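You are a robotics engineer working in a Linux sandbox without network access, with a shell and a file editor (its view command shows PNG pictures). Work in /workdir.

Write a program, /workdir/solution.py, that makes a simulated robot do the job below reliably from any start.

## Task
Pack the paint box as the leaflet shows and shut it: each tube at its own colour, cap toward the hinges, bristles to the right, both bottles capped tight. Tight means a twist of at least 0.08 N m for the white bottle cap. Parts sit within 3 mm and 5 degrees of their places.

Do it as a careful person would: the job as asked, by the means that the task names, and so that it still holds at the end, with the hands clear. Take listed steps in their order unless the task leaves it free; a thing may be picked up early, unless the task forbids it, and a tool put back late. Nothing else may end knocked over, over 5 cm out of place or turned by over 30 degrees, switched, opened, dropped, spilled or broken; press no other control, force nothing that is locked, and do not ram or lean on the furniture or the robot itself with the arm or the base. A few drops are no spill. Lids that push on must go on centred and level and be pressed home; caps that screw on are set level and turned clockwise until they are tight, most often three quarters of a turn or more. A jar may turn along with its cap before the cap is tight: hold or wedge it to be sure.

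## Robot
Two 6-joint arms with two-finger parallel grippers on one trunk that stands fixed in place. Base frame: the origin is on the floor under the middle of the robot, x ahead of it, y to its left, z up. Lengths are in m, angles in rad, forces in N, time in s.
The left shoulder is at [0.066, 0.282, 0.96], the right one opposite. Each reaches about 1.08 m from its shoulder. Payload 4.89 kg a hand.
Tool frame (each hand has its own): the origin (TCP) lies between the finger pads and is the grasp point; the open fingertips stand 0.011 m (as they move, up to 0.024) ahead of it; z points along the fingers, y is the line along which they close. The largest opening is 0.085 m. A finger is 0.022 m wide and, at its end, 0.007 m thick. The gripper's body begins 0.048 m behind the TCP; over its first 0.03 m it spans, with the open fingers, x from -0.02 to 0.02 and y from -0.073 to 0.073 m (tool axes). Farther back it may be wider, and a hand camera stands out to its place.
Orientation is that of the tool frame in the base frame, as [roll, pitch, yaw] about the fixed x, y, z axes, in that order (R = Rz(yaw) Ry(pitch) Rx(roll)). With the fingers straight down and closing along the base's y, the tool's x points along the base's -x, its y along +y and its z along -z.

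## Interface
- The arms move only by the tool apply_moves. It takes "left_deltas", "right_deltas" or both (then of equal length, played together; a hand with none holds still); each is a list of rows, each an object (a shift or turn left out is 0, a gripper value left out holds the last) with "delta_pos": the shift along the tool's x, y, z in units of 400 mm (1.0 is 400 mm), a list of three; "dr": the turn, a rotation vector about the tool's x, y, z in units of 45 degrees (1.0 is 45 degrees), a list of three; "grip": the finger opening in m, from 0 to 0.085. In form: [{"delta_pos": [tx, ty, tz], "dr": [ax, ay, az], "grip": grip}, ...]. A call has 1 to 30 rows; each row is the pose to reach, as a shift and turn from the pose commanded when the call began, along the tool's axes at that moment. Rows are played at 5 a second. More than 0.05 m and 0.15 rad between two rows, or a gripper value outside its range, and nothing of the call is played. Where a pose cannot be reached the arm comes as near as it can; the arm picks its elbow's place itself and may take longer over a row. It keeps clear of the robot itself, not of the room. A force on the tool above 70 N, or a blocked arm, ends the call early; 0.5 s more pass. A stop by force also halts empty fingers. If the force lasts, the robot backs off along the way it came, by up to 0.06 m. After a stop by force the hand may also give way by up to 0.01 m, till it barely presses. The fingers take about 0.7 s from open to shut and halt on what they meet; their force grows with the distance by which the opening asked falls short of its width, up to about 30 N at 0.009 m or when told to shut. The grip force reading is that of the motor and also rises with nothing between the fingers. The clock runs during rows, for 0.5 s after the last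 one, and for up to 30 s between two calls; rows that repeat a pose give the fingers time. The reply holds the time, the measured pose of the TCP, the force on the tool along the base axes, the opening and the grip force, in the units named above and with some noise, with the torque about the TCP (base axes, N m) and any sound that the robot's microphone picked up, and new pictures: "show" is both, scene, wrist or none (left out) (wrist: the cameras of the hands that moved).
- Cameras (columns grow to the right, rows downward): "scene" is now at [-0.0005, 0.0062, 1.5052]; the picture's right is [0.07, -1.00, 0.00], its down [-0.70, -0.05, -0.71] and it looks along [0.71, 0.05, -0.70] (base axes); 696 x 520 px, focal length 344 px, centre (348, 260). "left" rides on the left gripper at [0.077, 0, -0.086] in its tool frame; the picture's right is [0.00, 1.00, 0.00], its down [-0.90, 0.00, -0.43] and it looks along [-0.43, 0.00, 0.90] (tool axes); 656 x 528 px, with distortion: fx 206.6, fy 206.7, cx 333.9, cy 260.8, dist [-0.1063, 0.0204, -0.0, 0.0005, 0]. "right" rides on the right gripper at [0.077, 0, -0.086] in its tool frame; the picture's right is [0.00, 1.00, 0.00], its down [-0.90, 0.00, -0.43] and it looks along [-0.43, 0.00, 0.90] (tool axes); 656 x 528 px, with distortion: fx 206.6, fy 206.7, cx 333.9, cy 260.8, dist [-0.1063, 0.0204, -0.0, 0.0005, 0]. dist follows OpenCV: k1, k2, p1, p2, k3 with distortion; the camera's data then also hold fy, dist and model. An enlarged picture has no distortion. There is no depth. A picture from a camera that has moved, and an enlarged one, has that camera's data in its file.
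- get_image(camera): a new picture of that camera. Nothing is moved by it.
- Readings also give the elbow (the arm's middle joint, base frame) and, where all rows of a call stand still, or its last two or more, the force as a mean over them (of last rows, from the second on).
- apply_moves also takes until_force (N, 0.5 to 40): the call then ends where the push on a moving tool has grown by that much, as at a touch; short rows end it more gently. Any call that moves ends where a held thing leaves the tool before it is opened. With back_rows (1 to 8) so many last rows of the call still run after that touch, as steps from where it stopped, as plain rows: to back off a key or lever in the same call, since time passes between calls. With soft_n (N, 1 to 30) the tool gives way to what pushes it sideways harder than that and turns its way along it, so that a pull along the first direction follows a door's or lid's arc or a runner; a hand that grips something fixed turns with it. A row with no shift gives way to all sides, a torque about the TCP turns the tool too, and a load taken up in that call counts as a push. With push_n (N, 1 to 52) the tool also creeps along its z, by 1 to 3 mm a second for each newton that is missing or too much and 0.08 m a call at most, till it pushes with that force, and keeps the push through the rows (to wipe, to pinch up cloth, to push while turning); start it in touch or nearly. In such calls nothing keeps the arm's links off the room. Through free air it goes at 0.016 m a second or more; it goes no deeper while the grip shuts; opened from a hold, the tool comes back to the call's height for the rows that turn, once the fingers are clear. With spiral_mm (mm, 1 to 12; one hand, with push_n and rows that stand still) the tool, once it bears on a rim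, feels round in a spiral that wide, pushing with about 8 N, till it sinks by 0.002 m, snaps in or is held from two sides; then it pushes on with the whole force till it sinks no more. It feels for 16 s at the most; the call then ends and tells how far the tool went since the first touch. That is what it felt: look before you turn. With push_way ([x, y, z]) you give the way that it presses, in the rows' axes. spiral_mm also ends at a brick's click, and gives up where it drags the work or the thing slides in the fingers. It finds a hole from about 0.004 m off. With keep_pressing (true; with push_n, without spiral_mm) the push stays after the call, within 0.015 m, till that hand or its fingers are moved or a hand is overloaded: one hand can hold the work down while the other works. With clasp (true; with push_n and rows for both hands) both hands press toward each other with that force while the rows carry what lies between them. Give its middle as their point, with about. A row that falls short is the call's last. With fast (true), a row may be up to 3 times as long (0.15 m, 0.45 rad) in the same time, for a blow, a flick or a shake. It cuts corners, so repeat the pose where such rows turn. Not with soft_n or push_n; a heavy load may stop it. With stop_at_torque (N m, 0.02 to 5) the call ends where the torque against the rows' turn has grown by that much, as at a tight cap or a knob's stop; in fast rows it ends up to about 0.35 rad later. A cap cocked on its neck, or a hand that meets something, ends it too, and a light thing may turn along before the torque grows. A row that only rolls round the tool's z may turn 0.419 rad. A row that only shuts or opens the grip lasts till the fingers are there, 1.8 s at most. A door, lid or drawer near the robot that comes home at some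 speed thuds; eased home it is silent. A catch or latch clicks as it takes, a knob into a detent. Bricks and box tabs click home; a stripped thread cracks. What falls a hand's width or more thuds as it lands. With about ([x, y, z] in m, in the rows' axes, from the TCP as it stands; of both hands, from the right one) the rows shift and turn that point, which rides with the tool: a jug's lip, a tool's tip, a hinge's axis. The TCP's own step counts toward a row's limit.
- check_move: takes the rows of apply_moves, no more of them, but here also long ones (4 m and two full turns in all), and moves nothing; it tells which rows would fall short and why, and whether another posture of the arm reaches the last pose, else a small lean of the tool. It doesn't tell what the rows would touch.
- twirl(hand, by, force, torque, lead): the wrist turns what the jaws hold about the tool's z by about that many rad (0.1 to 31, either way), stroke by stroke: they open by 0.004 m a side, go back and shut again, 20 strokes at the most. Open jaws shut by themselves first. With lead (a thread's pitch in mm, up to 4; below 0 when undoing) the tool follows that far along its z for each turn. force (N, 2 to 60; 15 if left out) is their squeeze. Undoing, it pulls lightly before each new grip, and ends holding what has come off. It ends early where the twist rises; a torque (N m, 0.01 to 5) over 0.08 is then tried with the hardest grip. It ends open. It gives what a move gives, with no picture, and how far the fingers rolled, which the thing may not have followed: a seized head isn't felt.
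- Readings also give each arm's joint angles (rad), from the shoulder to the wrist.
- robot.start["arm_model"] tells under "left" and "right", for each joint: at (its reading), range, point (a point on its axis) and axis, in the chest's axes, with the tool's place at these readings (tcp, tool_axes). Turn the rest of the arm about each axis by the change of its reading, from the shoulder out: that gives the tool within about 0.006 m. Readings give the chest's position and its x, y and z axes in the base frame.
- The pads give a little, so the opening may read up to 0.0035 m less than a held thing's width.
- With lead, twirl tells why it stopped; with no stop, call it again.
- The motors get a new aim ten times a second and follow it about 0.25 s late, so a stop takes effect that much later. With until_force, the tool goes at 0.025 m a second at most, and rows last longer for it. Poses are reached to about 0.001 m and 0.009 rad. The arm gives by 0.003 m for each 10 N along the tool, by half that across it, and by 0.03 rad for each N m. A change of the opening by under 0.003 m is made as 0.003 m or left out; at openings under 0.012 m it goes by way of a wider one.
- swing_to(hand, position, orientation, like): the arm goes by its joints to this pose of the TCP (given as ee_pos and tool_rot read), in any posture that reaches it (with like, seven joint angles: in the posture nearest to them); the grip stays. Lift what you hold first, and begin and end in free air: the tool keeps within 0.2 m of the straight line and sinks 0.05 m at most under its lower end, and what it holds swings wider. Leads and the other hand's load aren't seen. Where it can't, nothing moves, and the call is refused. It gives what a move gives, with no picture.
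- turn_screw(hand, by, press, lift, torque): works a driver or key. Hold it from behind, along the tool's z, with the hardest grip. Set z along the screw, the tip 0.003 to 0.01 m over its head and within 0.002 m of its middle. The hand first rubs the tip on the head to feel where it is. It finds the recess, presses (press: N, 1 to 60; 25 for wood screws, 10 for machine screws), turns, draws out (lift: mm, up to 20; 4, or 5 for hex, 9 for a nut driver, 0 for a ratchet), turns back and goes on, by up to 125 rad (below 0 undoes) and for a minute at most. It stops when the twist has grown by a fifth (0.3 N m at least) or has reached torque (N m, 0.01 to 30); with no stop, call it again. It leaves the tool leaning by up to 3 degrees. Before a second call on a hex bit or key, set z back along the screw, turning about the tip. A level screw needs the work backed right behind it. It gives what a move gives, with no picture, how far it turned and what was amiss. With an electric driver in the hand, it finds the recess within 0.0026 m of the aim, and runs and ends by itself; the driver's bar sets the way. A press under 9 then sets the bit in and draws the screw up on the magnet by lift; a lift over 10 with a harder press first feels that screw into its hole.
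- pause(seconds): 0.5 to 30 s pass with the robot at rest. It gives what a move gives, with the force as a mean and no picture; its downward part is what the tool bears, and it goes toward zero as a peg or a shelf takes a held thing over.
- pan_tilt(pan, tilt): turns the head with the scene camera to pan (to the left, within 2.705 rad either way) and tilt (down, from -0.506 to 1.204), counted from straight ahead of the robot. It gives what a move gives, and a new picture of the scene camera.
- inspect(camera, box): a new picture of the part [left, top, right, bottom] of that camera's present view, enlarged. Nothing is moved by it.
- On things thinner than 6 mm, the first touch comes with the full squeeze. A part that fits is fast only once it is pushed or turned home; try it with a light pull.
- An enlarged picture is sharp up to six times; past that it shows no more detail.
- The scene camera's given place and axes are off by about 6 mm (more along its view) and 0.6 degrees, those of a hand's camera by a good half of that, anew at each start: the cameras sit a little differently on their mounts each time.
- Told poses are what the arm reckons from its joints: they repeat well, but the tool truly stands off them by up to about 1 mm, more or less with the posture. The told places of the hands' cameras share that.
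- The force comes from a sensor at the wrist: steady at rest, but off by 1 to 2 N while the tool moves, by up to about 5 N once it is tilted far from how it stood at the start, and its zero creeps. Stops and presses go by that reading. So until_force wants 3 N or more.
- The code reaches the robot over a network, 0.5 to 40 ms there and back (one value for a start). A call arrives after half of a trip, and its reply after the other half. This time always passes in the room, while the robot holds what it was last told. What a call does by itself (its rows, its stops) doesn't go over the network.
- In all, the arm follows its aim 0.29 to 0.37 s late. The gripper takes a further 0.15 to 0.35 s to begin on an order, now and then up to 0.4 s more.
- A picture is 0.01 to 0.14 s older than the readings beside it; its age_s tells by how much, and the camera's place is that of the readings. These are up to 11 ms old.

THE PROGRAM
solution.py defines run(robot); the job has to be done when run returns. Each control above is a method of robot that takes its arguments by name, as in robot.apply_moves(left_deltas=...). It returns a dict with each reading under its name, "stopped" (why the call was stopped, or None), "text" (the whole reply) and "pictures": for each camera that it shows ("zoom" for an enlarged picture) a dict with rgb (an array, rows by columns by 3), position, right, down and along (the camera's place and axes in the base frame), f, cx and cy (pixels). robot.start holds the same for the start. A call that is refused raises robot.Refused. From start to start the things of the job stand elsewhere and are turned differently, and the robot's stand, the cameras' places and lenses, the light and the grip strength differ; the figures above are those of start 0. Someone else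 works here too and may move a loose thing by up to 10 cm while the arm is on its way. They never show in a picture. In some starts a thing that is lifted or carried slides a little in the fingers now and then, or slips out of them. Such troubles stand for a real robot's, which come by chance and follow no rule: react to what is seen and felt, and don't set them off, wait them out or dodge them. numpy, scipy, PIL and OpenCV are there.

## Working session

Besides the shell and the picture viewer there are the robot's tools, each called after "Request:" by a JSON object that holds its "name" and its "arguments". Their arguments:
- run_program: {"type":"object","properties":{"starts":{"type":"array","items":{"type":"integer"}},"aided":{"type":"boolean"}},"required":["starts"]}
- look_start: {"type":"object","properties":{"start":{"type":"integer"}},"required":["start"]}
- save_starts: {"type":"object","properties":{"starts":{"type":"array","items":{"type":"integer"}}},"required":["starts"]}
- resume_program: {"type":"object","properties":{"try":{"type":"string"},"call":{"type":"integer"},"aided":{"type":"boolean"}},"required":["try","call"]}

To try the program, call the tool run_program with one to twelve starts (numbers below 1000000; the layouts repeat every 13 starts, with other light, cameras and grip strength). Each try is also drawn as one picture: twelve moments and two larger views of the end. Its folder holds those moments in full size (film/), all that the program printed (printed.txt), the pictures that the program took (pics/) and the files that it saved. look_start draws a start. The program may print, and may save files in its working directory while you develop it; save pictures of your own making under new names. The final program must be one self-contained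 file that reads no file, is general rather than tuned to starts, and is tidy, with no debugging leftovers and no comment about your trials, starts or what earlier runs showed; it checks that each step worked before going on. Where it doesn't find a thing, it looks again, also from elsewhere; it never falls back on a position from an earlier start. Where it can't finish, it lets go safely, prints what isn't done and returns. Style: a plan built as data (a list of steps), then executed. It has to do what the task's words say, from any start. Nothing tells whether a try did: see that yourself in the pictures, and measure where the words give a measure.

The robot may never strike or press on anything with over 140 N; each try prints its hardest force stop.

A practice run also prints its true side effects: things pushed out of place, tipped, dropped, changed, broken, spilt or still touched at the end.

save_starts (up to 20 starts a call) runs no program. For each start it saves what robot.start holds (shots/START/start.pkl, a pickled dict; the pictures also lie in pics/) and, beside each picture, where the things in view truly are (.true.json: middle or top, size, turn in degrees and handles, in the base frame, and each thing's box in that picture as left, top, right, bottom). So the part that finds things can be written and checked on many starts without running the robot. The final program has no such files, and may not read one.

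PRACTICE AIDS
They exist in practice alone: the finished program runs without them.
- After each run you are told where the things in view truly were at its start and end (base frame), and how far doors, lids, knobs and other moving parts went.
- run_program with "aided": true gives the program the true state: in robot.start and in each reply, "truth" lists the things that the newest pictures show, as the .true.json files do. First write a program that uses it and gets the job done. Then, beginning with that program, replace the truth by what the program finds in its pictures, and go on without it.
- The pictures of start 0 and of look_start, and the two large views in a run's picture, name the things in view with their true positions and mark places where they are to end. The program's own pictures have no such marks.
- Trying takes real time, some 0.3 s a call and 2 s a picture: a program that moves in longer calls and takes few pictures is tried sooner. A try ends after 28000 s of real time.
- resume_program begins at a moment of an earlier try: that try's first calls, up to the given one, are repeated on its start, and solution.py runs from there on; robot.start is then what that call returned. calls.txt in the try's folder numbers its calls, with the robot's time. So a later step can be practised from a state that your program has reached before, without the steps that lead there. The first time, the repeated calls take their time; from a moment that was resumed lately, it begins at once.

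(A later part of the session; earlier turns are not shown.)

```bash
cd /workdir && cat src/30_vision.py src/35_search.py
```

```text
# ---------------------------------------------------------------------------------- pictures

def tints(rgb):
    """Colours as brightness, red over green and green over blue, all as logarithms."""
    return np.log(rgb.astype(np.float32) + 10) @ np.float32([[0.35, 1, 0], [0.45, -1, 1], [0.2, 0, -1]])


class View:
    """An enlarged picture with its camera, and with what hides things in it."""

    def __init__(self, picture, camera, screens=()):
        self.rgb, self.camera, self.screens = picture['rgb'], camera, list(screens)
        self.f, self.centre = picture['f'], np.array([picture['cx'], picture['cy']]) - 0.5
        self.size = np.array(self.rgb.shape[1::-1])
        self.tints = tints(cv2.GaussianBlur(self.rgb, (0, 0), 0.8))
        self.tones = cv2.GaussianBlur(np.sqrt(self.rgb.astype(np.float32) + 4), (0, 0), 0.9)

    def project(self, points, camera=None):
        local = apply(inv(self.camera if camera is None else camera), points)
        return local[..., :2] / np.maximum(local[..., 2:], 1e-3) * self.f + self.centre

    def rays(self, pixels):
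        flat = (np.asarray(pixels, float) - self.centre) / self.f
        return np.concatenate([flat, np.ones_like(flat[..., :1])], axis=-1) @ self.camera[:3, :3].T

    def lift(self, pixels, height):
        """Where the rays through these pixels come down to a height."""
        rays = self.rays(pixels)
        return self.camera[:3, 3] + rays * (height - self.camera[2, 3]) / np.minimum(rays[..., 2:], -1e-3)

    def inside(self, pixels, border=3):
        return np.all((pixels > border) & (pixels < self.size - 1 - border), axis=-1)

    def among(self, things):
        """The same view, with these shapes as further screens."""
        view = copy.copy(self)
        view.screens = self.screens + list(things)
        return view

    def open_to(self, points):
        """Which points are in the picture and behind none of its screens."""
        free = self.inside(self.project(points))
        for shape, T in self.screens:
            if free.any():
                eye = apply(inv(T), self.camera[:3, 3])
                free[free] = shape.cast(eye, apply(inv(T), points[free]) - eye)[0] > 0.997
        return free

    def uncovered(self, things):
        """A mask of the picture that is 0 on and just round these shapes, and 1 elsewhere."""
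        mask = np.ones(self.rgb.shape[:2], np.float32)
        for shape, T in things:
            for solid in shape.solids:
                corners = np.clip(self.project(apply(T, solid.corners)), -9000, 9000)
                cv2.fillConvexPoly(mask, cv2.convexHull(np.int32(corners.round())), 0)
        return cv2.erode(mask, np.ones((5, 5)))


def sample(image, pixels):
    pixels = pixels.astype(np.float32)
    return cv2.remap(image, pixels[..., 0], pixels[..., 1], cv2.INTER_LINEAR, borderMode=cv2.BORDER_REPLICATE)


def outline(view, shape, T, most=1200):
    """The edge points of a shape that should show in a view: their indices, pixels, normals in the picture and worth.

    A crease is worth less than a silhouette, and nothing if it is too close to one to be told from it.
    """
    eye = apply(inv(T), view.camera[:3, 3])
    rays = shape.points - eye
    face_a, face_b = np.sum(rays * shape.side_a, axis=1) < 0, np.sum(rays * shape.side_b, axis=1) < 0
    index = np.flatnonzero((face_a != face_b) | (face_a & shape.crease))
    index = index[view.inside(view.project(apply(T, shape.points[index])))]
    index = index[::1 + len(index) // (3 * most)]
    if len(index) == 0:
        return index, np.zeros((0, 2)), np.zeros((0, 2)), np.zeros(0)
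    rays, across = rays[index], unit(np.cross(rays[index], shape.tangents[index]))
    length = np.linalg.norm(rays, axis=1)
    beside = [rays + across * step for size in (0.25 * MM, 3.5 * length[:, None] / view.f) for step in (size, -size)]
    reach, which, normal = (np.stack(np.split(found, 4)) for found in shape.cast(eye, np.vstack(beside)))
    depth = (np.minimum(reach[:2], 9) - 1) * length
    colours = np.array([solid.colour for solid in shape.solids] + ['nothing'])[which]
    crease = (colours[0] != colours[1]) | (np.sum(normal[0] * normal[1], axis=1) < 0.88)
    silhouette = np.abs(depth[0] - depth[1]) > 3 * MM
    keep = (depth.min(0) > -2.5 * MM) & (depth.max(0) > -0.6 * MM) & (silhouette | crease & (which.min(0) >= 0))
    if keep.any():
        keep[keep] = view.open_to(apply(T, shape.points[index[keep]]))
    index = index[keep]
    pixels = view.project(apply(T, shape.points[index]))
    along = unit(view.project(apply(T, shape.points[index] + shape.tangents[index] * MM)) - pixels)
    return index, pixels, along[:, ::-1] * (1, -1), np.where(silhouette, 1.0, 0.6)[keep]


def evened(shape, index, worth):
    """The worth of edge points, raised for those that run in a direction in which few do."""
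    ways = np.abs(shape.tangents[index]).argmax(1)
    return worth / np.sqrt(np.bincount(ways, worth)[ways])


def match(view, shape, T, reach):
    """Pair a shape's edge points with the nearest clear edges of a view, up to `reach` m away."""
    index, pixels, normals, worth = outline(view, shape, T)
    if len(index) == 0:
        return index, pixels, normals, worth, worth
    depth = apply(inv(view.camera) @ T, shape.points[index])[:, 2]
    span = max(2.5, reach * view.f / np.median(depth))
    steps = np.arange(-np.ceil(span) - 2, np.ceil(span) + 3)
    line = pixels[:, None] + steps[:, None] * normals[:, None]
    aside = normals[:, None, ::-1] * (1.5, -1.5)
    tones = (sample(view.tones, line) + sample(view.tones, line + aside) + sample(view.tones, line - aside)) / 3
    slope = np.linalg.norm(tones[:, 2:] - tones[:, :-2], axis=2) / 2
    peak = (slope[:, 1:-1] >= slope[:, :-2]) & (slope[:, 1:-1] > slope[:, 2:])
    merit = peak * np.sqrt(slope[:, 1:-1]) * np.exp(-0.7 * (steps[2:-2] / span) ** 2)
    best, rows = merit.argmax(1) + 1, np.arange(len(index))
    before, top, after = (slope[rows, best + k] for k in (-1, 0, 1))
    offset = steps[best + 1] + np.clip(0.5 * (before - after) / np.minimum(before - 2 * top + after, -1e-6), -1, 1)
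    strength = top ** 2 / (top ** 2 + 0.25 ** 2) * (merit.max(1) > 0)
    return index, pixels + offset[:, None] * normals, normals, worth, strength


def likeliest(views, shape, T, frame, spans):
    """The pose near T at which a shape's outline meets the most edges, within spans along and about a frame's axes."""
    lever = np.linalg.norm(apply(inv(frame) @ T, shape.corners), axis=1).max()
    steps = np.repeat([0.6 * MM, 0.8 * MM / lever], 3)
    counts = np.minimum(np.array(spans) // steps, 16).astype(int)
    grid = np.array(list(itertools.product(*[np.linspace(-1, 1, 2 * count + 1) * (count > 0) for count in counts])))
    turns, shifts = Rotation.from_rotvec(grid[:, 3:] * spans[3:]).as_matrix(), grid[:, None, :3] * spans[:3]
    score = np.zeros(len(grid))
    for view in views:
        index, _, normals, worth = outline(view, shape, T)
        if len(index):
            worth, few = evened(shape, index, worth), slice(None, None, 1 + len(index) // 160)
            moved = apply(frame, apply(inv(frame) @ T, shape.points[index[few]]) @ turns.transpose(0, 2, 1) + shifts)
            pixels, across = view.project(moved), normals[few] * max(1.0, 0.4 * MM * view.f / gap(view.camera, T)[0])
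            for rows in np.array_split(np.arange(len(grid)), 1 + len(grid) // 9000):
                rise = sample(view.tones, pixels[rows] + across) - sample(view.tones, pixels[rows] - across)
                rise = np.einsum('ijk,ijk->ij', rise, rise)
                score[rows] += rise / (rise + 1) @ worth[few]
    best = np.argmax(score * (1 - 0.06 * np.sum(grid ** 2, axis=1)) - 1e-9 * np.abs(grid).sum(1))
    return frame @ nudge(grid[best] * spans) @ inv(frame) @ T


def sight_planes(view, shape, T, reach):
    """A shape's edge points, the planes through the camera and the edges seen near them, and their weights."""
    index, pixels, normals, worth, strength = match(view, shape, T, reach)
    planes = unit(np.c_[normals, -np.sum(normals * (pixels - view.centre), axis=1) / view.f])
    return shape.points[index], planes, worth * strength


def robust_step(slopes, misses, weights, reach, x, doubt):
    """One Gauss-Newton step that pays little heed to edges far off, with x held to zero within its doubt."""
    weights = weights / (1 + (misses / (0.5 * reach)) ** 2) ** 2 / (0.6 * MM) ** 2
    stiffness = slopes.T @ (slopes * weights[:, None]) + np.diag(np.square(doubt, dtype=float) ** -1)
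    return x - np.linalg.solve(stiffness, slopes.T @ (misses * weights) + x / np.square(doubt))


def fit(views, shape, T, doubt, reach, axes=np.eye(3)):
    """The pose near T at which a shape's outline lies on the views' edges.

    doubt tells how far T may be off along and about the given axes; edges are first sought within reach.
    """
    anchor = pose(T[:3, 3], axes)
    local, x = inv(anchor) @ T, np.zeros(6)
    for reach in np.geomspace(reach, 0.6 * MM, 2 + int(np.log(reach / (0.6 * MM)) / 0.45)):
        points, planes, levels, weights = [], [], [], []
        for view in views:
            seen, normals, weight = sight_planes(view, shape, anchor @ nudge(x) @ local, reach)
            camera = inv(anchor) @ view.camera
            points.append(apply(local, seen))
            planes.append(normals @ camera[:3, :3].T)
            levels.append(planes[-1] @ camera[:3, 3])
            weights.append(weight)
        points, planes, levels, weights = map(np.concatenate, (points, planes, levels, weights))
        for _ in range(4):
            moved = apply(nudge(x), points)
            slopes = np.c_[planes, np.cross(moved - x[:3], planes)]
            x = robust_step(slopes, np.sum(moved * planes, axis=1) - levels, weights, reach, x, doubt)
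    return anchor @ nudge(x) @ local


def calibrate(views, pads, box):
    """Where a camera sits on its hand, from its views of the box and one of the finger pads."""
    fingers = pad_shape(pads.opening)
    sights = [(view, BOX.shape, 0.1, 0.01) for view in views] + [(pads, fingers, 1.0, 0.0015)]
    doubt = np.r_[0.02, 0.02, 0.001, 0.001, 0.001, 0.1, 0.004, 0.004, 0.007, 0.007, 0.007, 0.007]

    def placed(view, x):
        return view.tool if view is pads else box @ nudge(x[:6])

    def misses(x):
        return np.concatenate([np.sum(apply(inv(view.tool @ MOUNT @ nudge(x[6:])) @ placed(view, x), points) * planes, axis=1)
                               for view, points, planes, _ in pairs])

    offsets = np.mgrid[-4:5:4, -4:5:4, -12:13:4].reshape(3, -1).T * MM @ MOUNT[:3, :3].T
    trials = [fit([pads], fingers, pads.tool @ shift(*offset), [0.005] * 3 + [1e-5] * 3, 2.5 * MM) for offset in offsets]
    seeming = max(trials, key=lambda T: support([pads], fingers, T))
    x = np.r_[np.zeros(6), six_of(inv(MOUNT) @ inv(seeming) @ pads.tool @ MOUNT)]
    for reach in np.array([10, 7, 5, 3.5, 2.5, 2, 1.5, 1, 0.7, 0.6]) * MM:
        pairs = []
        for view, shape, worth, farthest in sights:
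            view.camera = view.tool @ MOUNT @ nudge(x[6:])
            points, planes, weights = sight_planes(view, shape, placed(view, x), min(reach, farthest))
            pairs.append((view, points, planes, weights * worth))
        for _ in range(3):
            now = misses(x)
            slopes = np.stack([(misses(x + 1e-6 * way) - now) / 1e-6 for way in np.eye(12)], axis=1)
            x = robust_step(slopes, now, np.concatenate([pair[3] for pair in pairs]), reach, x, doubt)
    return MOUNT @ nudge(x[6:])


def surface_tints(view, shape, T, most=400):
    """The colours that a view shows on a shape's faces, with the names of the colours due there."""
    pixels = view.project(apply(T, shape.corners))
    low, high = np.maximum(pixels.min(0), 0), np.minimum(pixels.max(0), view.size)
    if np.any(high <= low):
        return np.zeros((0, 3)), np.zeros(0, str)
    step = max(1.0, np.sqrt(np.prod(high - low) / (4 * most)))
    pixels = np.mgrid[low[0]:high[0]:step, low[1]:high[1]:step].reshape(2, -1).T
    eye, rays = view.camera[:3, 3], view.rays(pixels)
    reach, which, normal = shape.cast(apply(inv(T), eye), rays @ T[:3, :3])
    keep = (which >= 0) & (np.sum(normal * unit(rays @ T[:3, :3]), axis=1) < -0.35)
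    keep[keep] = view.open_to(eye + rays[keep] * reach[keep, None])
    columns, rows = pixels[keep].round().astype(int).T
    return view.tints[rows, columns], np.array([solid.colour for solid in shape.solids])[which[keep]]


def edges_borne(views, shape, T):
    """The worth of each edge point that a shape should show at a pose, and from 0 to 1 how well the views show it."""
    borne = []
    for view in views:
        index, pixels, _, worth, strength = match(view, shape, T, 0.6 * MM)
        points = apply(T, shape.points[index])
        miss = np.linalg.norm(view.project(points) - pixels, axis=1)
        allowed = np.maximum(0.9, 0.45 * MM * view.f / np.linalg.norm(points - view.camera[:3, 3], axis=1))
        borne.append((index, worth, strength / (1 + (miss / allowed) ** 4)))
    return map(np.concatenate, zip(*borne))


def support(views, shape, T):
    """From 0 to 1, how well the views show a shape's edges at a pose."""
    index, worth, strength = edges_borne(views, shape, T)
    worth = evened(shape, index, worth) if len(index) else worth
    return worth @ strength / (worth.sum() + 1.5)


def right_way_up(views, shape, T):
    """Of a cup's pose and the same overturned, the one that explains more edges."""
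    def explained(U):
        _, worth, strength = edges_borne(views, shape, U)
        return worth @ (strength - 0.35)

    return max((T, T @ OVERTURNED), key=explained)


# ---------------------------------------------------------------------------------- finding things

PAINTS = {'white': (0.42, 0.03, 0.02), 'yellow': (0.05, 0.17, 1.14), 'ochre': (0, 0.28, 0.5),
          'orange': (-0.24, 0.76, 0.48), 'crimson': (-0.34, 0.78, -0.1), 'violet': (-0.36, 0.34, -0.55),
          'blue': (-0.5, -0.42, -0.48), 'umber': (-0.55, 0.25, 0.16)}
TINTS = {**PAINTS, 'mat': (-0.1, 0, 0), 'label': (0.1, 0.06, 0.07), 'black': (-1.0, 0.04, 0.01),
         'amber': (-0.75, 0.43, 0.43), 'beech': (-0.15, 0.23, 0.28), 'walnut': (-0.65, 0.27, 0.17),
         'bristle': (0.05, 0.14, 0.2), 'steel': (-0.2, 0.06, 0.08)}
MAT_GREY = np.float32([4.98, 0.02, 0.06])


def likeness(seen, colour):
    """From 0 to 1, how well tints (counted from the mat's grey) agree with a named colour."""
    if colour == 'paint':
        return np.max([likeness(seen, name) for name in PAINTS], axis=0)
    due = np.float32(TINTS[colour])
    slack = np.r_[0.55 if colour in ('steel', 'label', 'beech') else 0.4, 0.07 + 0.3 * np.abs(due[1:])].astype(np.float32)
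    return 1 / (1 + 0.5 * np.sum(((seen - due) / slack) ** 2, axis=-1) ** 2 / 2)


def grade(views, shape, T, grey, paint='paint'):
    """From 0 to 1, how well the views bear out a shape at a pose: by its edges, and by its colours."""
    agreement = {}
    for view in views:
        seen, names = surface_tints(view, shape, T)
        shadow = np.float32([0.5 * (gap(view.camera, T)[0] < 0.24), 0, 0])
        for name in set(names) - {'any'}:
            lit, shaded = (likeness(seen[names == name] - grey + lift, paint if name == 'paint' else name) for lift in (0, shadow))
            agreement.setdefault(name, []).extend(np.maximum(lit, shaded))
    if not agreement:
        return 0.0
    colour = np.average([np.mean(a) for a in agreement.values()], weights=[len(a) ** 0.5 for a in agreement.values()])
    return support(views, shape, T) * min(1.0, colour / 0.7)


@functools.lru_cache(maxsize=None)
def stencil(kind, lie):
    """What a thing shows from above: edge points with their directions, and face points with their colours."""
    T = kind.lies[lie][0]
    blank = {'rgb': np.zeros((500, 500, 3), np.uint8), 'f': 240 * 3 / kind.radius, 'cx': 250, 'cy': 250}
    view = View(blank, pose((0, 0, 3)) @ turn('x', np.pi))
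    index, _, normals, _ = outline(view, kind.shape, T)
    edges, angles = apply(T, kind.shape.points[index]), np.arctan2(-normals[:, 1], normals[:, 0])
    rays = view.rays(np.mgrid[0:500:4, 0:500:4].reshape(2, -1).T)
    reach, which, _ = kind.shape.cast(apply(inv(T), view.camera[:3, 3]), rays @ T[:3, :3])
    names = np.array([solid.colour for solid in kind.shape.solids] + ['any'])[which]
    faces = []
    for name in sorted(set(names) - {'any'}):
        points = view.camera[:3, 3] + rays[names == name] * reach[names == name, None]
        faces += [(points[i], name) for i in np.linspace(0, len(points) - 1, 16).astype(int)[2:-2]]
    groups = [np.flatnonzero((np.cos(2 * angles) > 0) == way) for way in (True, False)]
    share = (110 if kind is BOX else 44) / sum(len(group) ** 0.5 for group in groups)
    chosen = np.concatenate([group[scattered(edges[group], share * len(group) ** 0.5)] for group in groups])
    return edges[chosen], angles[chosen], faces


def scattered(points, count):
    """The indices of so many points that lie far apart."""
    chosen, nearest = [], np.full(len(points), np.inf)
    while len(chosen) < min(count, len(points)):
        chosen.append(int(nearest.argmax()))
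        nearest = np.minimum(nearest, np.linalg.norm(points - points[chosen[-1]], axis=1))
    return chosen


class Chart:
    """Views laid flat over a part of the table, as maps of their edges and colours at any height."""

    def __init__(self, views, low, high, cell, grey, level=MAT_TOP + 3 * MM):
        self.views, self.low, self.cell, self.grey, self.level = views, np.array(low), cell, grey, level
        self.size = np.ceil((np.array(high) - low) / cell).astype(int)
        self.flats, self.maps = [self.flatten(view) for view in views], {}

    def flatten(self, view):
        cells = np.mgrid[:2 * self.size[0], :2 * self.size[1]].transpose(1, 2, 0)
        points = np.dstack([self.low + cells * self.cell / 2, np.full(cells.shape[:2], self.level)])
        pixels = view.project(points)
        blur = 0.2 * self.cell * view.f / (view.camera[2, 3] - self.level)
        tones = sample(cv2.GaussianBlur(2 * view.tones - view.tones.mean(2, keepdims=True), (0, 0), blur), pixels)
        dx, dy = (cv2.Sobel(tones, -1, *order, scale=1 / 8) for order in ((0, 1), (1, 0)))
        xx, xy, yy = (np.sum(a * b, axis=2) for a, b in ((dx, dx), (dx, dy), (dy, dy)))
        slopes = [np.sqrt(np.maximum(xx * c * c + 2 * xy * c * s + yy * s * s, 0))
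                  for c, s in np.float32([(np.cos(a), np.sin(a)) for a in np.arange(8) * np.pi / 8])]
        layers = {'tints': sample(view.tints, pixels) - self.grey, 'pixels': pixels,
                  'seen': view.inside(pixels, 1) * sample(view.uncovered(view.screens), pixels)}
        crest, square = xx + yy, np.ones((3, 3))
        crest = crest > 0.7 * cv2.dilate(crest, square)
        for way in range(8):
            clear = crest * np.maximum(slopes[way] - 1.3 * slopes[way - 4], 0) ** 2
            layers[way] = cv2.blur(cv2.dilate(clear / (clear + 0.12), square), (3, 3))
        return layers

    def blank_out(self, things):
        """Leave out of later searches what these shapes cover."""
        for view, layers in zip(self.views, self.flats):
            layers['seen'] *= sample(view.uncovered(things), layers['pixels'])
        self.maps = {}

    def map(self, what, height):
        """How strongly each cell shows an edge in one of eight directions, or a named colour, as 0 to 255."""
        step = round((height - self.level) / (2 * self.cell))
        if (what, step) not in self.maps:
            total, seen = 0, 0
            for view, layers in zip(self.views, self.flats):
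                if what not in layers:
                    layers[what] = likeness(layers['tints'], what)
                above = view.camera[2, 3] - self.level
                scale = above / (above - step * 2 * self.cell)
                foot = (view.camera[:2, 3] - self.low) * 2 / self.cell * (1 - scale)
                warp = np.array([[2 * scale, 0, foot[1]], [0, 2 * scale, foot[0]]])
                strength, inside = (cv2.warpAffine(layers[name], warp, self.size[::-1], flags=cv2.WARP_INVERSE_MAP | 1)
                                    for name in (what, 'seen'))
                total, seen = total + strength * inside, seen + inside
            self.maps[what, step] = np.uint16(255 * total / np.maximum(seen, 1))
        return self.maps[what, step]

    def gather(self, marks, T):
        """For each cell, the mean of the maps under a thing's marks if it stood there."""
        total = np.zeros(self.size, np.uint16)
        points = apply(T, [point for point, _ in marks])
        for (i, j), height, (_, what) in zip(np.round(points[:, :2] / self.cell).astype(int), points[:, 2], marks):
            rows, columns = self.size - (abs(i), abs(j))
            if rows > 0 and columns > 0:
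                total[max(-i, 0):, max(-j, 0):][:rows, :columns] += self.map(what, height)[max(i, 0):, max(j, 0):][:rows, :columns]
        return total * np.float32(1 / 255 / len(marks))

    def search(self, kind, height, most, allowed=None):
        """The likeliest poses of a kind of thing that stands on a level at that height, with their scores.

        allowed tells for an array of places whether the thing's middle may be there.
        """
        found, places = [], self.low + self.cell * np.mgrid[:self.size[0], :self.size[1]].transpose(1, 2, 0)
        for lie, (resting, fold) in enumerate(kind.lies):
            edges, angles, faces = stencil(kind, lie)
            count = int(np.ceil(2 * np.pi / fold * kind.radius / (1.5 * self.cell))) if fold else 1
            best, yaws = np.zeros(self.size, np.float32), np.zeros(self.size, np.float32)
            for yaw in np.arange(count) * 2 * np.pi / max(fold, 1) / count:
                T = shift(z=height) @ turn('z', yaw)
                ways = np.round((angles + yaw) / (np.pi / 8)).astype(int) % 8
                score = self.gather(list(zip(edges, ways.tolist())), T) * self.gather(faces, T)
                np.putmask(yaws, score > best, yaw)
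                np.maximum(best, score, out=best)
            if allowed:
                best *= allowed(places)
            peaks = np.argwhere((best == cv2.dilate(best, np.ones((15, 15)))) & (best > 0.03))
            found += [(best[i, j], pose((*places[i, j], height)) @ turn('z', yaws[i, j]) @ resting)
                      for i, j in peaks[np.argsort(-best[tuple(peaks.T)])[:most]]]
        return sorted(found, key=lambda pair: -pair[0])


def name_paints(seen, paints):
    """Which of the paints each of these tints is, no paint twice."""
    distances = np.linalg.norm((np.array(seen)[:, None] - [PAINTS[paint] for paint in paints]) * (0.4, 1, 1), axis=2)
    return [paints[index] for index in linear_sum_assignment(distances ** 2)[1]]
```

```bash
cd /workdir && cat src/40_kin.py src/50_arm.py src/55_scene.py
```

```text
# ---------------------------------------------------------------------------------- the arms' reach

class Linkage:
    """An arm's joints for poses of its tool, with the elbow up and the wrist turned outward."""

    def __init__(self, model, chest):
        points, axes = np.array(model['point']), np.array(model['axis'])
        self.base, across = points[0] + chest, axes[1]

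        def planar(v):
            return np.linalg.norm(v - across * (v @ across))

        self.upper, self.fore = planar(points[3] - points[1]), planar(points[4] - points[3])
        wrist = points[6] + axes[6] * ((points[5] - points[6]) @ axes[6])
        self.offset = (wrist - points[0]) @ across
        self.knuckle = planar(wrist - points[4])
        self.tool = np.linalg.norm(wrist - model['tcp'])

    def solve(self, T):
        """For one pose or many: the reach to spare (negative where a joint forbids it), the wrist's roll,
        and the line of the links from the elbow to the gripper."""
        x, y, z, tcp = (T[..., :3, column] for column in range(4))
        wrist = tcp - self.tool * z
        flat = np.linalg.norm(wrist[..., :2] - self.base[:2], axis=-1)
        pan = np.arctan2(wrist[..., 1] - self.base[1], wrist[..., 0] - self.base[0])
        pan = pan - np.arcsin(self.offset / np.maximum(flat, 0.2))
        across = np.stack([-np.sin(pan), np.cos(pan), 0 * pan], axis=-1)
        outward = unit(np.cross(z, across))
        joint = wrist - self.offset * across - self.knuckle * outward
        length = np.linalg.norm(joint - self.base, axis=-1, keepdims=True)
        way = (joint - self.base) / length
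        along = np.clip((self.upper ** 2 - self.fore ** 2 + length ** 2) / (2 * length), 0, self.upper)
        elbow = self.base + way * along + np.cross(way, across) * np.sqrt(self.upper ** 2 - along ** 2)
        roll = np.arctan2(np.sum(outward * y, axis=-1), -np.sum(outward * x, axis=-1))
        allowed = (flat > 0.3) & (np.abs(roll) < 2.88) & (np.abs(np.sum(z * across, axis=-1)) < 0.93)
        links = np.stack([elbow, joint, joint + self.offset * across, wrist, tcp - 0.2 * z], axis=-2)
        return np.where(allowed, self.upper + self.fore - length[..., 0], -1.0), roll, links


# ---------------------------------------------------------------------------------- moving an arm

class Trouble(Exception):
    """A step did not go as it should."""


class Rig:
    """The robot with its newest readings."""

    def __init__(self, robot):
        self.robot, self.state, self.lenses = robot, dict(robot.start), robot.start['pictures']
        self.arms = self.left, self.right = Arm(self, 'left'), Arm(self, 'right')
        self.left.other, self.right.other = self.right, self.left

    def call(self, control, **arguments):
        reply = getattr(self.robot, control)(**arguments)
        self.state.update(reply)
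        return reply


class Arm:
    def __init__(self, rig, name):
        self.rig, self.name = rig, name
        self.linkage = Linkage(rig.state['arm_model'][name], np.array(rig.state['chest position']))
        self.aim, self.mount = self.pose, MOUNT
        self.other = self.held = self.in_hand = self.held_width = None

    def read(self, what):
        return np.array(self.rig.state[f'{self.name}_{what}'])

    @property
    def pose(self):
        return pose(self.read('ee_pos'), Rotation.from_euler('xyz', self.read('tool_rot')).as_matrix())

    @property
    def width(self):
        return float(self.read('gripper_width'))

    def hand(self):
        return hand_shape(round(self.width / MM)), self.pose

    def spare(self, T):
        return self.linkage.solve(T)[0]

    def between(self, A, B, step=0.045, swing=0.135):
        """Poses from A to B, round the way that the wrist's range allows."""
        (yaw_a, lean_a), (yaw_b, lean_b) = yaw_and_lean(A), yaw_and_lean(B)
        change = (yaw_b - yaw_a + np.pi) % (2 * np.pi) - np.pi
        rolls = self.linkage.solve(np.array([A, B]))[1]
        change += 2 * np.pi * np.round((rolls[0] - rolls[1] - change) / (2 * np.pi))
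        angle = np.hypot(change, np.linalg.norm(lean_b - lean_a)) * (1 + 0.3 * np.linalg.norm([lean_a, lean_b], axis=1).max())
        count = int(np.ceil(max(gap(A, B)[0] / step, angle / swing, 1)))
        return [tool_pose(A[:3, 3] + (B[:3, 3] - A[:3, 3]) * part, yaw_a + change * part, lean_a + (lean_b - lean_a) * part)
                for part in np.arange(1, count + 1) / count]

    def path(self, *poses, **limits):
        return [T for A, B in zip((self.aim,) + poses, poses) for T in self.between(A, B, **limits) + [B]]

    def rows(self, poses, grip=None):
        rows = []
        for T in poses:
            six = six_of(inv(self.aim) @ T)
            rows.append({'delta_pos': (six[:3] / 0.4).tolist(), 'dr': (six[3:] / (45 * DEG)).tolist()})
            if grip is not None:
                rows[-1]['grip'] = float(np.clip(grip, 0, OPEN))
        return rows

    def play(self, poses, grip=None, **options):
        """Run through poses; returns why the arm stopped early, or None."""
        poses = list(poses)
        while poses:
            count = next((i for i, T in enumerate(poses[:30]) if gap(self.aim, T)[1] > 2.9), 30)
            part, poses = poses[:count], poses[count:]
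            reply = self.rig.call('apply_moves', **{self.name + '_deltas': self.rows(part, grip)}, **options)
            if reply['stopped'] or gap(part[-1], self.pose)[0] > 0.012:
                self.aim = self.pose
                return reply['stopped'] or 'fell short'
            self.aim = part[-1]
        return None

    def move(self, *poses, grip=None, **options):
        """Go through poses in free air and come to rest."""
        stopped = self.play(self.path(*poses), grip, **options)
        if stopped:
            raise Trouble(f'the {self.name} arm was stopped: {stopped}')

    def steer(self, T, within=0.25 * MM):
        """Go to a pose close by and correct for the joints' friction."""
        self.move(T)
        for _ in range(3):
            off, askew = gap(self.pose, T)
            if max(off, 0.1 * askew) < within:
                break
            self.move(self.aim @ inv(self.pose) @ T)
        self.aim = T

    def feel(self, T, force=4, step=0.005):
        """Go slowly to a pose, or until something is touched; tells how far short of it the tool is."""
        way = unit((T - self.aim)[:3, 3])
        self.play(self.path(T, step=step), until_force=force)
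        return (T - self.pose)[:3, 3] @ way

    def press(self, T, force):
        """Shift sideways to over or under a pose, while pushing straight down."""
        level = pose((*T[:2, 3], self.aim[2, 3]), T[:3, :3])
        self.rig.call('apply_moves', **{self.name + '_deltas': self.rows(self.path(level, step=MM) + [level] * 2)},
                      push_n=force, push_way=(-UP @ self.aim[:3, :3]).tolist())
        self.aim = pose((*T[:2, 3], self.pose[2, 3]), T[:3, :3])

    def jaws(self, opening):
        self.play([self.aim] * 2, opening)

    def twirl(self, **settings):
        reply = self.rig.call('twirl', hand=self.name, **settings)
        self.aim = self.pose
        return reply

    def look(self, points, margin=0.01):
        """An enlarged picture that holds these points."""
        local = apply(inv(self.pose @ self.mount), points)
        flat = np.vstack([(local[:, :2] + side * margin) / np.maximum(local[:, 2:], 0.03) for side in (-1, 1)])
        flat[:, 1] = np.minimum(flat[:, 1], 0.62)
        lens, square = self.rig.lenses[self.name], np.sum(flat ** 2, axis=1, keepdims=True)
        size = np.array(lens['rgb'].shape[1::-1])
        pixels = flat * (1 + lens['dist'][0] * square + lens['dist'][1] * square ** 2) * lens['f'] + (lens['cx'], lens['cy'])
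        low, high = np.clip([pixels.min(0), pixels.max(0)], 0, size)
        half = np.clip(np.max((high - low) / size), 1 / 6, 1) * size / 2
        middle = np.clip((low + high) / 2, half, size - half)
        box = np.round(np.r_[middle - half, middle + half]).astype(int).tolist()
        picture, tool = self.rig.call('inspect', camera=self.name, box=box)['pictures']['zoom'], self.pose
        view = View(picture, tool @ self.mount, [(finger_screen(round(self.width / MM)), tool), self.other.hand()])
        view.tool, view.opening = tool, round(self.width / MM, 1)
        return view


# ---------------------------------------------------------------------------------- what is where

# How far a pose may be off, along and about three axes, before it is fitted to pictures.
ANYHOW = [6 * MM, 6 * MM, 6 * MM, 15 * DEG, 15 * DEG, 10 * DEG]
RESTING = [3 * MM, 3 * MM, 1.5 * MM, 2 * DEG, 2 * DEG, 5 * DEG]
LYING = [3 * MM, 3 * MM, 0.25 * MM, 0.05 * DEG, 0.05 * DEG, 5 * DEG]
FLAT = [3 * MM, 3 * MM, 1 * MM, 0.03 * DEG, 0.03 * DEG, 1 * DEG]
GRIPPED = [1 * MM, 1 * MM, 0.25 * MM, 0.3 * DEG, 0.1 * DEG, 0.3 * DEG]
SLID = [8 * MM, 1 * MM, 8 * MM, 0.5 * DEG, 15 * DEG, 0.5 * DEG]
HINGED = [0.05 * MM, 0.05 * MM, 0.05 * MM, 10 * DEG, 0.01 * DEG, 0.01 * DEG]
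SEEN = 0.36


class Part:
    def __init__(self, kind, paint='paint'):
        self.kind, self.shape, self.paint = kind, kind.shape, paint
        self.pose, self.last_seen, self.searches = None, None, 0
        self.name = kind.name if paint == 'paint' else f'{paint} {kind.name}'

    def corners(self, T=None):
        return apply(self.pose if T is None else T, self.shape.corners)

    def lose(self):
        self.pose, self.last_seen = None, self.pose


class Scene:
    """The poses of the bench, the box and the parts, as last seen."""

    def __init__(self):
        self.bench = self.box = None
        self.lid, self.grey, self.mirages = 95 * DEG, MAT_GREY, []
        self.tubes = {paint: Part(TUBE, paint) for paint in PAINTS}
        self.bottles, self.caps, self.brushes = ([Part(kind) for _ in range(count)]
                                                 for kind, count in ((BOTTLE, 2), (CAP, 2), (BRUSH, 3)))
        self.bar, self.divider, self.dipper = Part(BAR), Part(DIVIDER), Part(DIPPER)
        self.parts = [*self.tubes.values(), *self.bottles, *self.brushes, *self.caps, self.bar, self.divider, self.dipper]

    def case(self, box=None):
        box = self.box if box is None else box
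        return [(BOX.shape, box), (LID, box @ hinged(self.lid))]

    def loose(self, *but):
        return [(part.shape, part.pose) for part in self.parts if part.pose is not None and part not in but]

    def things(self, *but):
        return [(BENCH, self.bench)] + self.case() + self.loose(*but)

    def within(self, frame, places, half, middle=(0, 0)):
        """Which places lie over a rectangle of a frame."""
        return np.all(np.abs((places[..., :2] - frame[:2, 3]) @ frame[:2, :2] - middle) < half, axis=-1)

    def in_box(self, T):
        return self.within(self.box, T[:3, 3], (0.16, 0.102)) and T[2, 3] < MAT_TOP + 0.065

    def move_box(self, box):
        """The box is now here, and so is what lies in it."""
        for part in self.parts:
            if part.pose is not None and self.in_box(part.pose):
                part.pose = box @ inv(self.box) @ part.pose
        self.box = box

    def find_bench(self, views):
        """Find the mat, and take its grey as the measure of all colours."""
        found = Chart(views, *TABLE_CORNERS, 5 * MM, self.grey).search(MAT, TABLE_TOP, 1)
        if not found:
            raise Trouble('the mat is not in sight')
        T = found[0][1]
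        self.bench = levelled(fit(views, MAT.shape, T @ turn('z', np.pi * (T[1, 0] > 0)), FLAT, 10 * MM), MAT_TOP)
        seen = np.vstack([surface_tints(view, MAT.shape, self.bench)[0] for view in views])
        self.grey = np.median(seen[likeness(seen - MAT_GREY, 'mat') > 0.3], axis=0) - np.float32(TINTS['mat'])

    def find_box(self, views):
        found = Chart(views, *TABLE_CORNERS, 5 * MM, self.grey).search(BOX, MAT_TOP, 3)
        if not found:
            raise Trouble('the box is not in sight')
        boxes = [fit(views, BOX.shape, T, FLAT, 8 * MM) for _, T in found]
        self.move_box(levelled(max(boxes, key=lambda T: grade(views, BOX.shape, T, self.grey)), MAT_TOP))

    def refit_box(self, views, reach=3 * MM):
        """Follow the box by a small shift; tells whether it was still there."""
        views = [view.among(self.case()[1:] + self.loose()) for view in views]
        box = fit(views, BOX.shape, levelled(self.box, MAT_TOP), FLAT, reach)
        there = grade(views, BOX.shape, box, self.grey) > 0.3
        if there:
            self.move_box(box)
        return there

    def refit_lid(self, views):
        lid = fit(views, LID, self.box @ hinged(self.lid), HINGED, 8 * MM, self.box[:3, :3])
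        self.lid = -six_of(inv(self.box) @ lid)[3]

    def squared(self, kind, T):
        """A round thing's pose, spun about its axis so that its y lies level or along the bench."""
        if not kind.round:
            return T
        y = np.cross(UP, T[:3, 2]) if np.hypot(*T[:2, 2]) > 0.1 else np.cross(T[:3, 2], self.bench[:3, 0])
        return pose(T[:3, 3], np.stack([np.cross(unit(y), T[:3, 2]), unit(y), T[:3, 2]], axis=1))

    def laid(self, kind, T):
        """The pose nearest to T at which a thing lies flat, and on the mat or the table if it is close to one."""
        T = self.squared(kind, T)
        resting, twin = max(((lie, twin) for lie, _ in kind.lies for twin in kind.twins),
                            key=lambda pair: pair[0][2, :3] @ (T @ pair[1])[2, :3])
        foot = T @ twin @ inv(resting)
        height = min((MAT_TOP, TABLE_TOP), key=lambda level: abs(level - foot[2, 3]))
        height = height if abs(height - foot[2, 3]) < 4 * MM else foot[2, 3]
        flat = levelled(foot, height) @ resting
        return pose((*T[:2, 3], flat[2, 3]), flat[:3, :3])

    def grade(self, views, part, T):
        return grade(views, part.shape, T, self.grey, part.paint)

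    def clear_views(self, views, part):
        return [view.among(self.case() + self.loose(part) + [(FIXTURES, self.bench)]) for view in views]

    def nearby(self, views, part, T, doubt):
        """The pose of a part that is within a few mm of T."""
        T = likeliest(views, part.shape, T, pose(T[:3, 3]), [8 * MM, 8 * MM, 0, 0, 0, 5 * DEG * (not part.kind.round)])
        return fit(views, part.shape, T, doubt, 1.5 * MM)

    def settled(self, views, part, T):
        """The grade and pose of a part that is about at T. It lies flat unless the views speak against that."""
        views = self.clear_views(views, part)
        fits = [self.nearby(views, part, self.laid(part.kind, T), LYING), fit(views, part.shape, T, ANYHOW, 4 * MM)]
        fits.append(fit(views, part.shape, self.nearby(views, part, T, RESTING), ANYHOW, 2 * MM))
        grades = [self.grade(views, part, U) for U in fits]
        best = np.argmax(np.multiply(grades, (1, 0.86, 0.86)))
        T = right_way_up(views, part.shape, fits[best]) if part.kind.round else fits[best]
        return grades[best], self.squared(part.kind, T)

    def chart(self, views, low, high, *but):
        """A map of a piece of the table, without what is known to be there already."""
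        chart = Chart(views, low, high, 2 * MM, self.grey)
        chart.blank_out(self.case() + self.loose(*but) + [(BACKDROP, self.bench)])
        return chart

    def candidates(self, chart, part, count=1):
        """Where things like this part seem to lie on the table, with their grades, the best first."""
        def on_mat(places):
            return self.within(self.bench, places, (0.445, 0.175))

        def on_table(places):
            return self.within(self.bench, places, (0.59, 0.35), (0, 0.095)) & ~self.within(self.bench, places, (0.42, 0.15))

        levels = [(MAT_TOP, on_mat), (TABLE_TOP, on_table)] + [(MAT_TOP + 0.012, on_mat)] * (part.kind is BRUSH)
        found = [pair for height, allowed in levels for pair in chart.search(part.kind, height, count + 8, allowed)]
        found = sorted(found, key=lambda pair: -pair[0])[:2 * count + 10]
        return self.borne_out(chart.views, part, found + [(1.0, self.bench @ STAND)] * (part.kind is DIVIDER), RESTING)

    def borne_out(self, views, part, found, doubt):
        """Fit and grade the poses that a search has found, and leave out those at which other things are."""
        views, graded, kept = self.clear_views(views, part), [], []
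        for score, T in found:
            T = fit(views, part.shape, T, doubt, 3 * MM)
            trust = score ** 0.2 * (1 if self.within(self.bench, T[:3, 3], (0.445, 0.175)) else 0.8)
            trust *= 0.5 ** sum(kind is part.kind and gap(T, U)[0] < 0.015 for kind, U in self.mirages)
            if room(part.shape, T, self.things(part)[1:]) > -3.5 * MM:
                graded.append((self.grade(views, part, T), trust, self.squared(part.kind, T)))
        for mark, _, T in sorted(graded, key=lambda entry: -entry[0] * entry[1]):
            if room(part.shape, T, [(part.shape, U) for _, U in kept]) > 1 * MM:
                kept.append((mark, T))
        return kept

    def find_near(self, views, part, place):
        """Find a part that has fallen or been moved, on the table or on any level of the box."""
        chart = Chart(views, place[:2] - 0.14 - part.kind.radius, place[:2] + 0.14 + part.kind.radius, 2 * MM, self.grey)
        chart.blank_out([(BACKDROP, self.bench)])
        found = [pair for height in MAT_TOP + np.array([-12, 0, 6, 12, 18, 26, 34]) * MM
                 for pair in chart.search(part.kind, height, 6)]
        known = [other.pose for other in self.parts if other.kind is part.kind and other.pose is not None]
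        found = [(score, T) for score, T in found if all(gap(T, U)[0] > 0.008 for U in known)]
        for mark, T in self.borne_out(views, part, sorted(found, key=lambda pair: -pair[0])[:30], ANYHOW)[:1]:
            part.pose = T if mark > SEEN else None

    def find_parts(self, views):
        """Find all parts whose places are not known, the plainest kinds first."""
        chart = self.chart(views, *TABLE_CORNERS)
        for kind in (TUBE, BOTTLE, BRUSH, CAP, BAR, DIVIDER, DIPPER):
            missing = [part for part in self.parts if part.kind is kind and part.pose is None]
            if not missing:
                continue
            poses = [T for mark, T in self.candidates(chart, Part(kind), len(missing))[:len(missing)] if mark > 0.2]
            if kind is TUBE and poses:
                paints = name_paints([self.paint_of(views, T) for T in poses], [part.paint for part in missing])
                missing = [self.tubes[paint] for paint in paints]
            for part, T in zip(missing, poses):
                part.pose = T
            chart.blank_out([(kind.shape, T) for T in poses] + [(REST, self.bench)] * (kind is BRUSH))

    def paint_of(self, views, T):
        seen, names = map(np.concatenate, zip(*[surface_tints(view.among(self.case()), TUBE.shape, T) for view in views]))
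        return np.median(seen[names == 'paint'], axis=0) - self.grey
```

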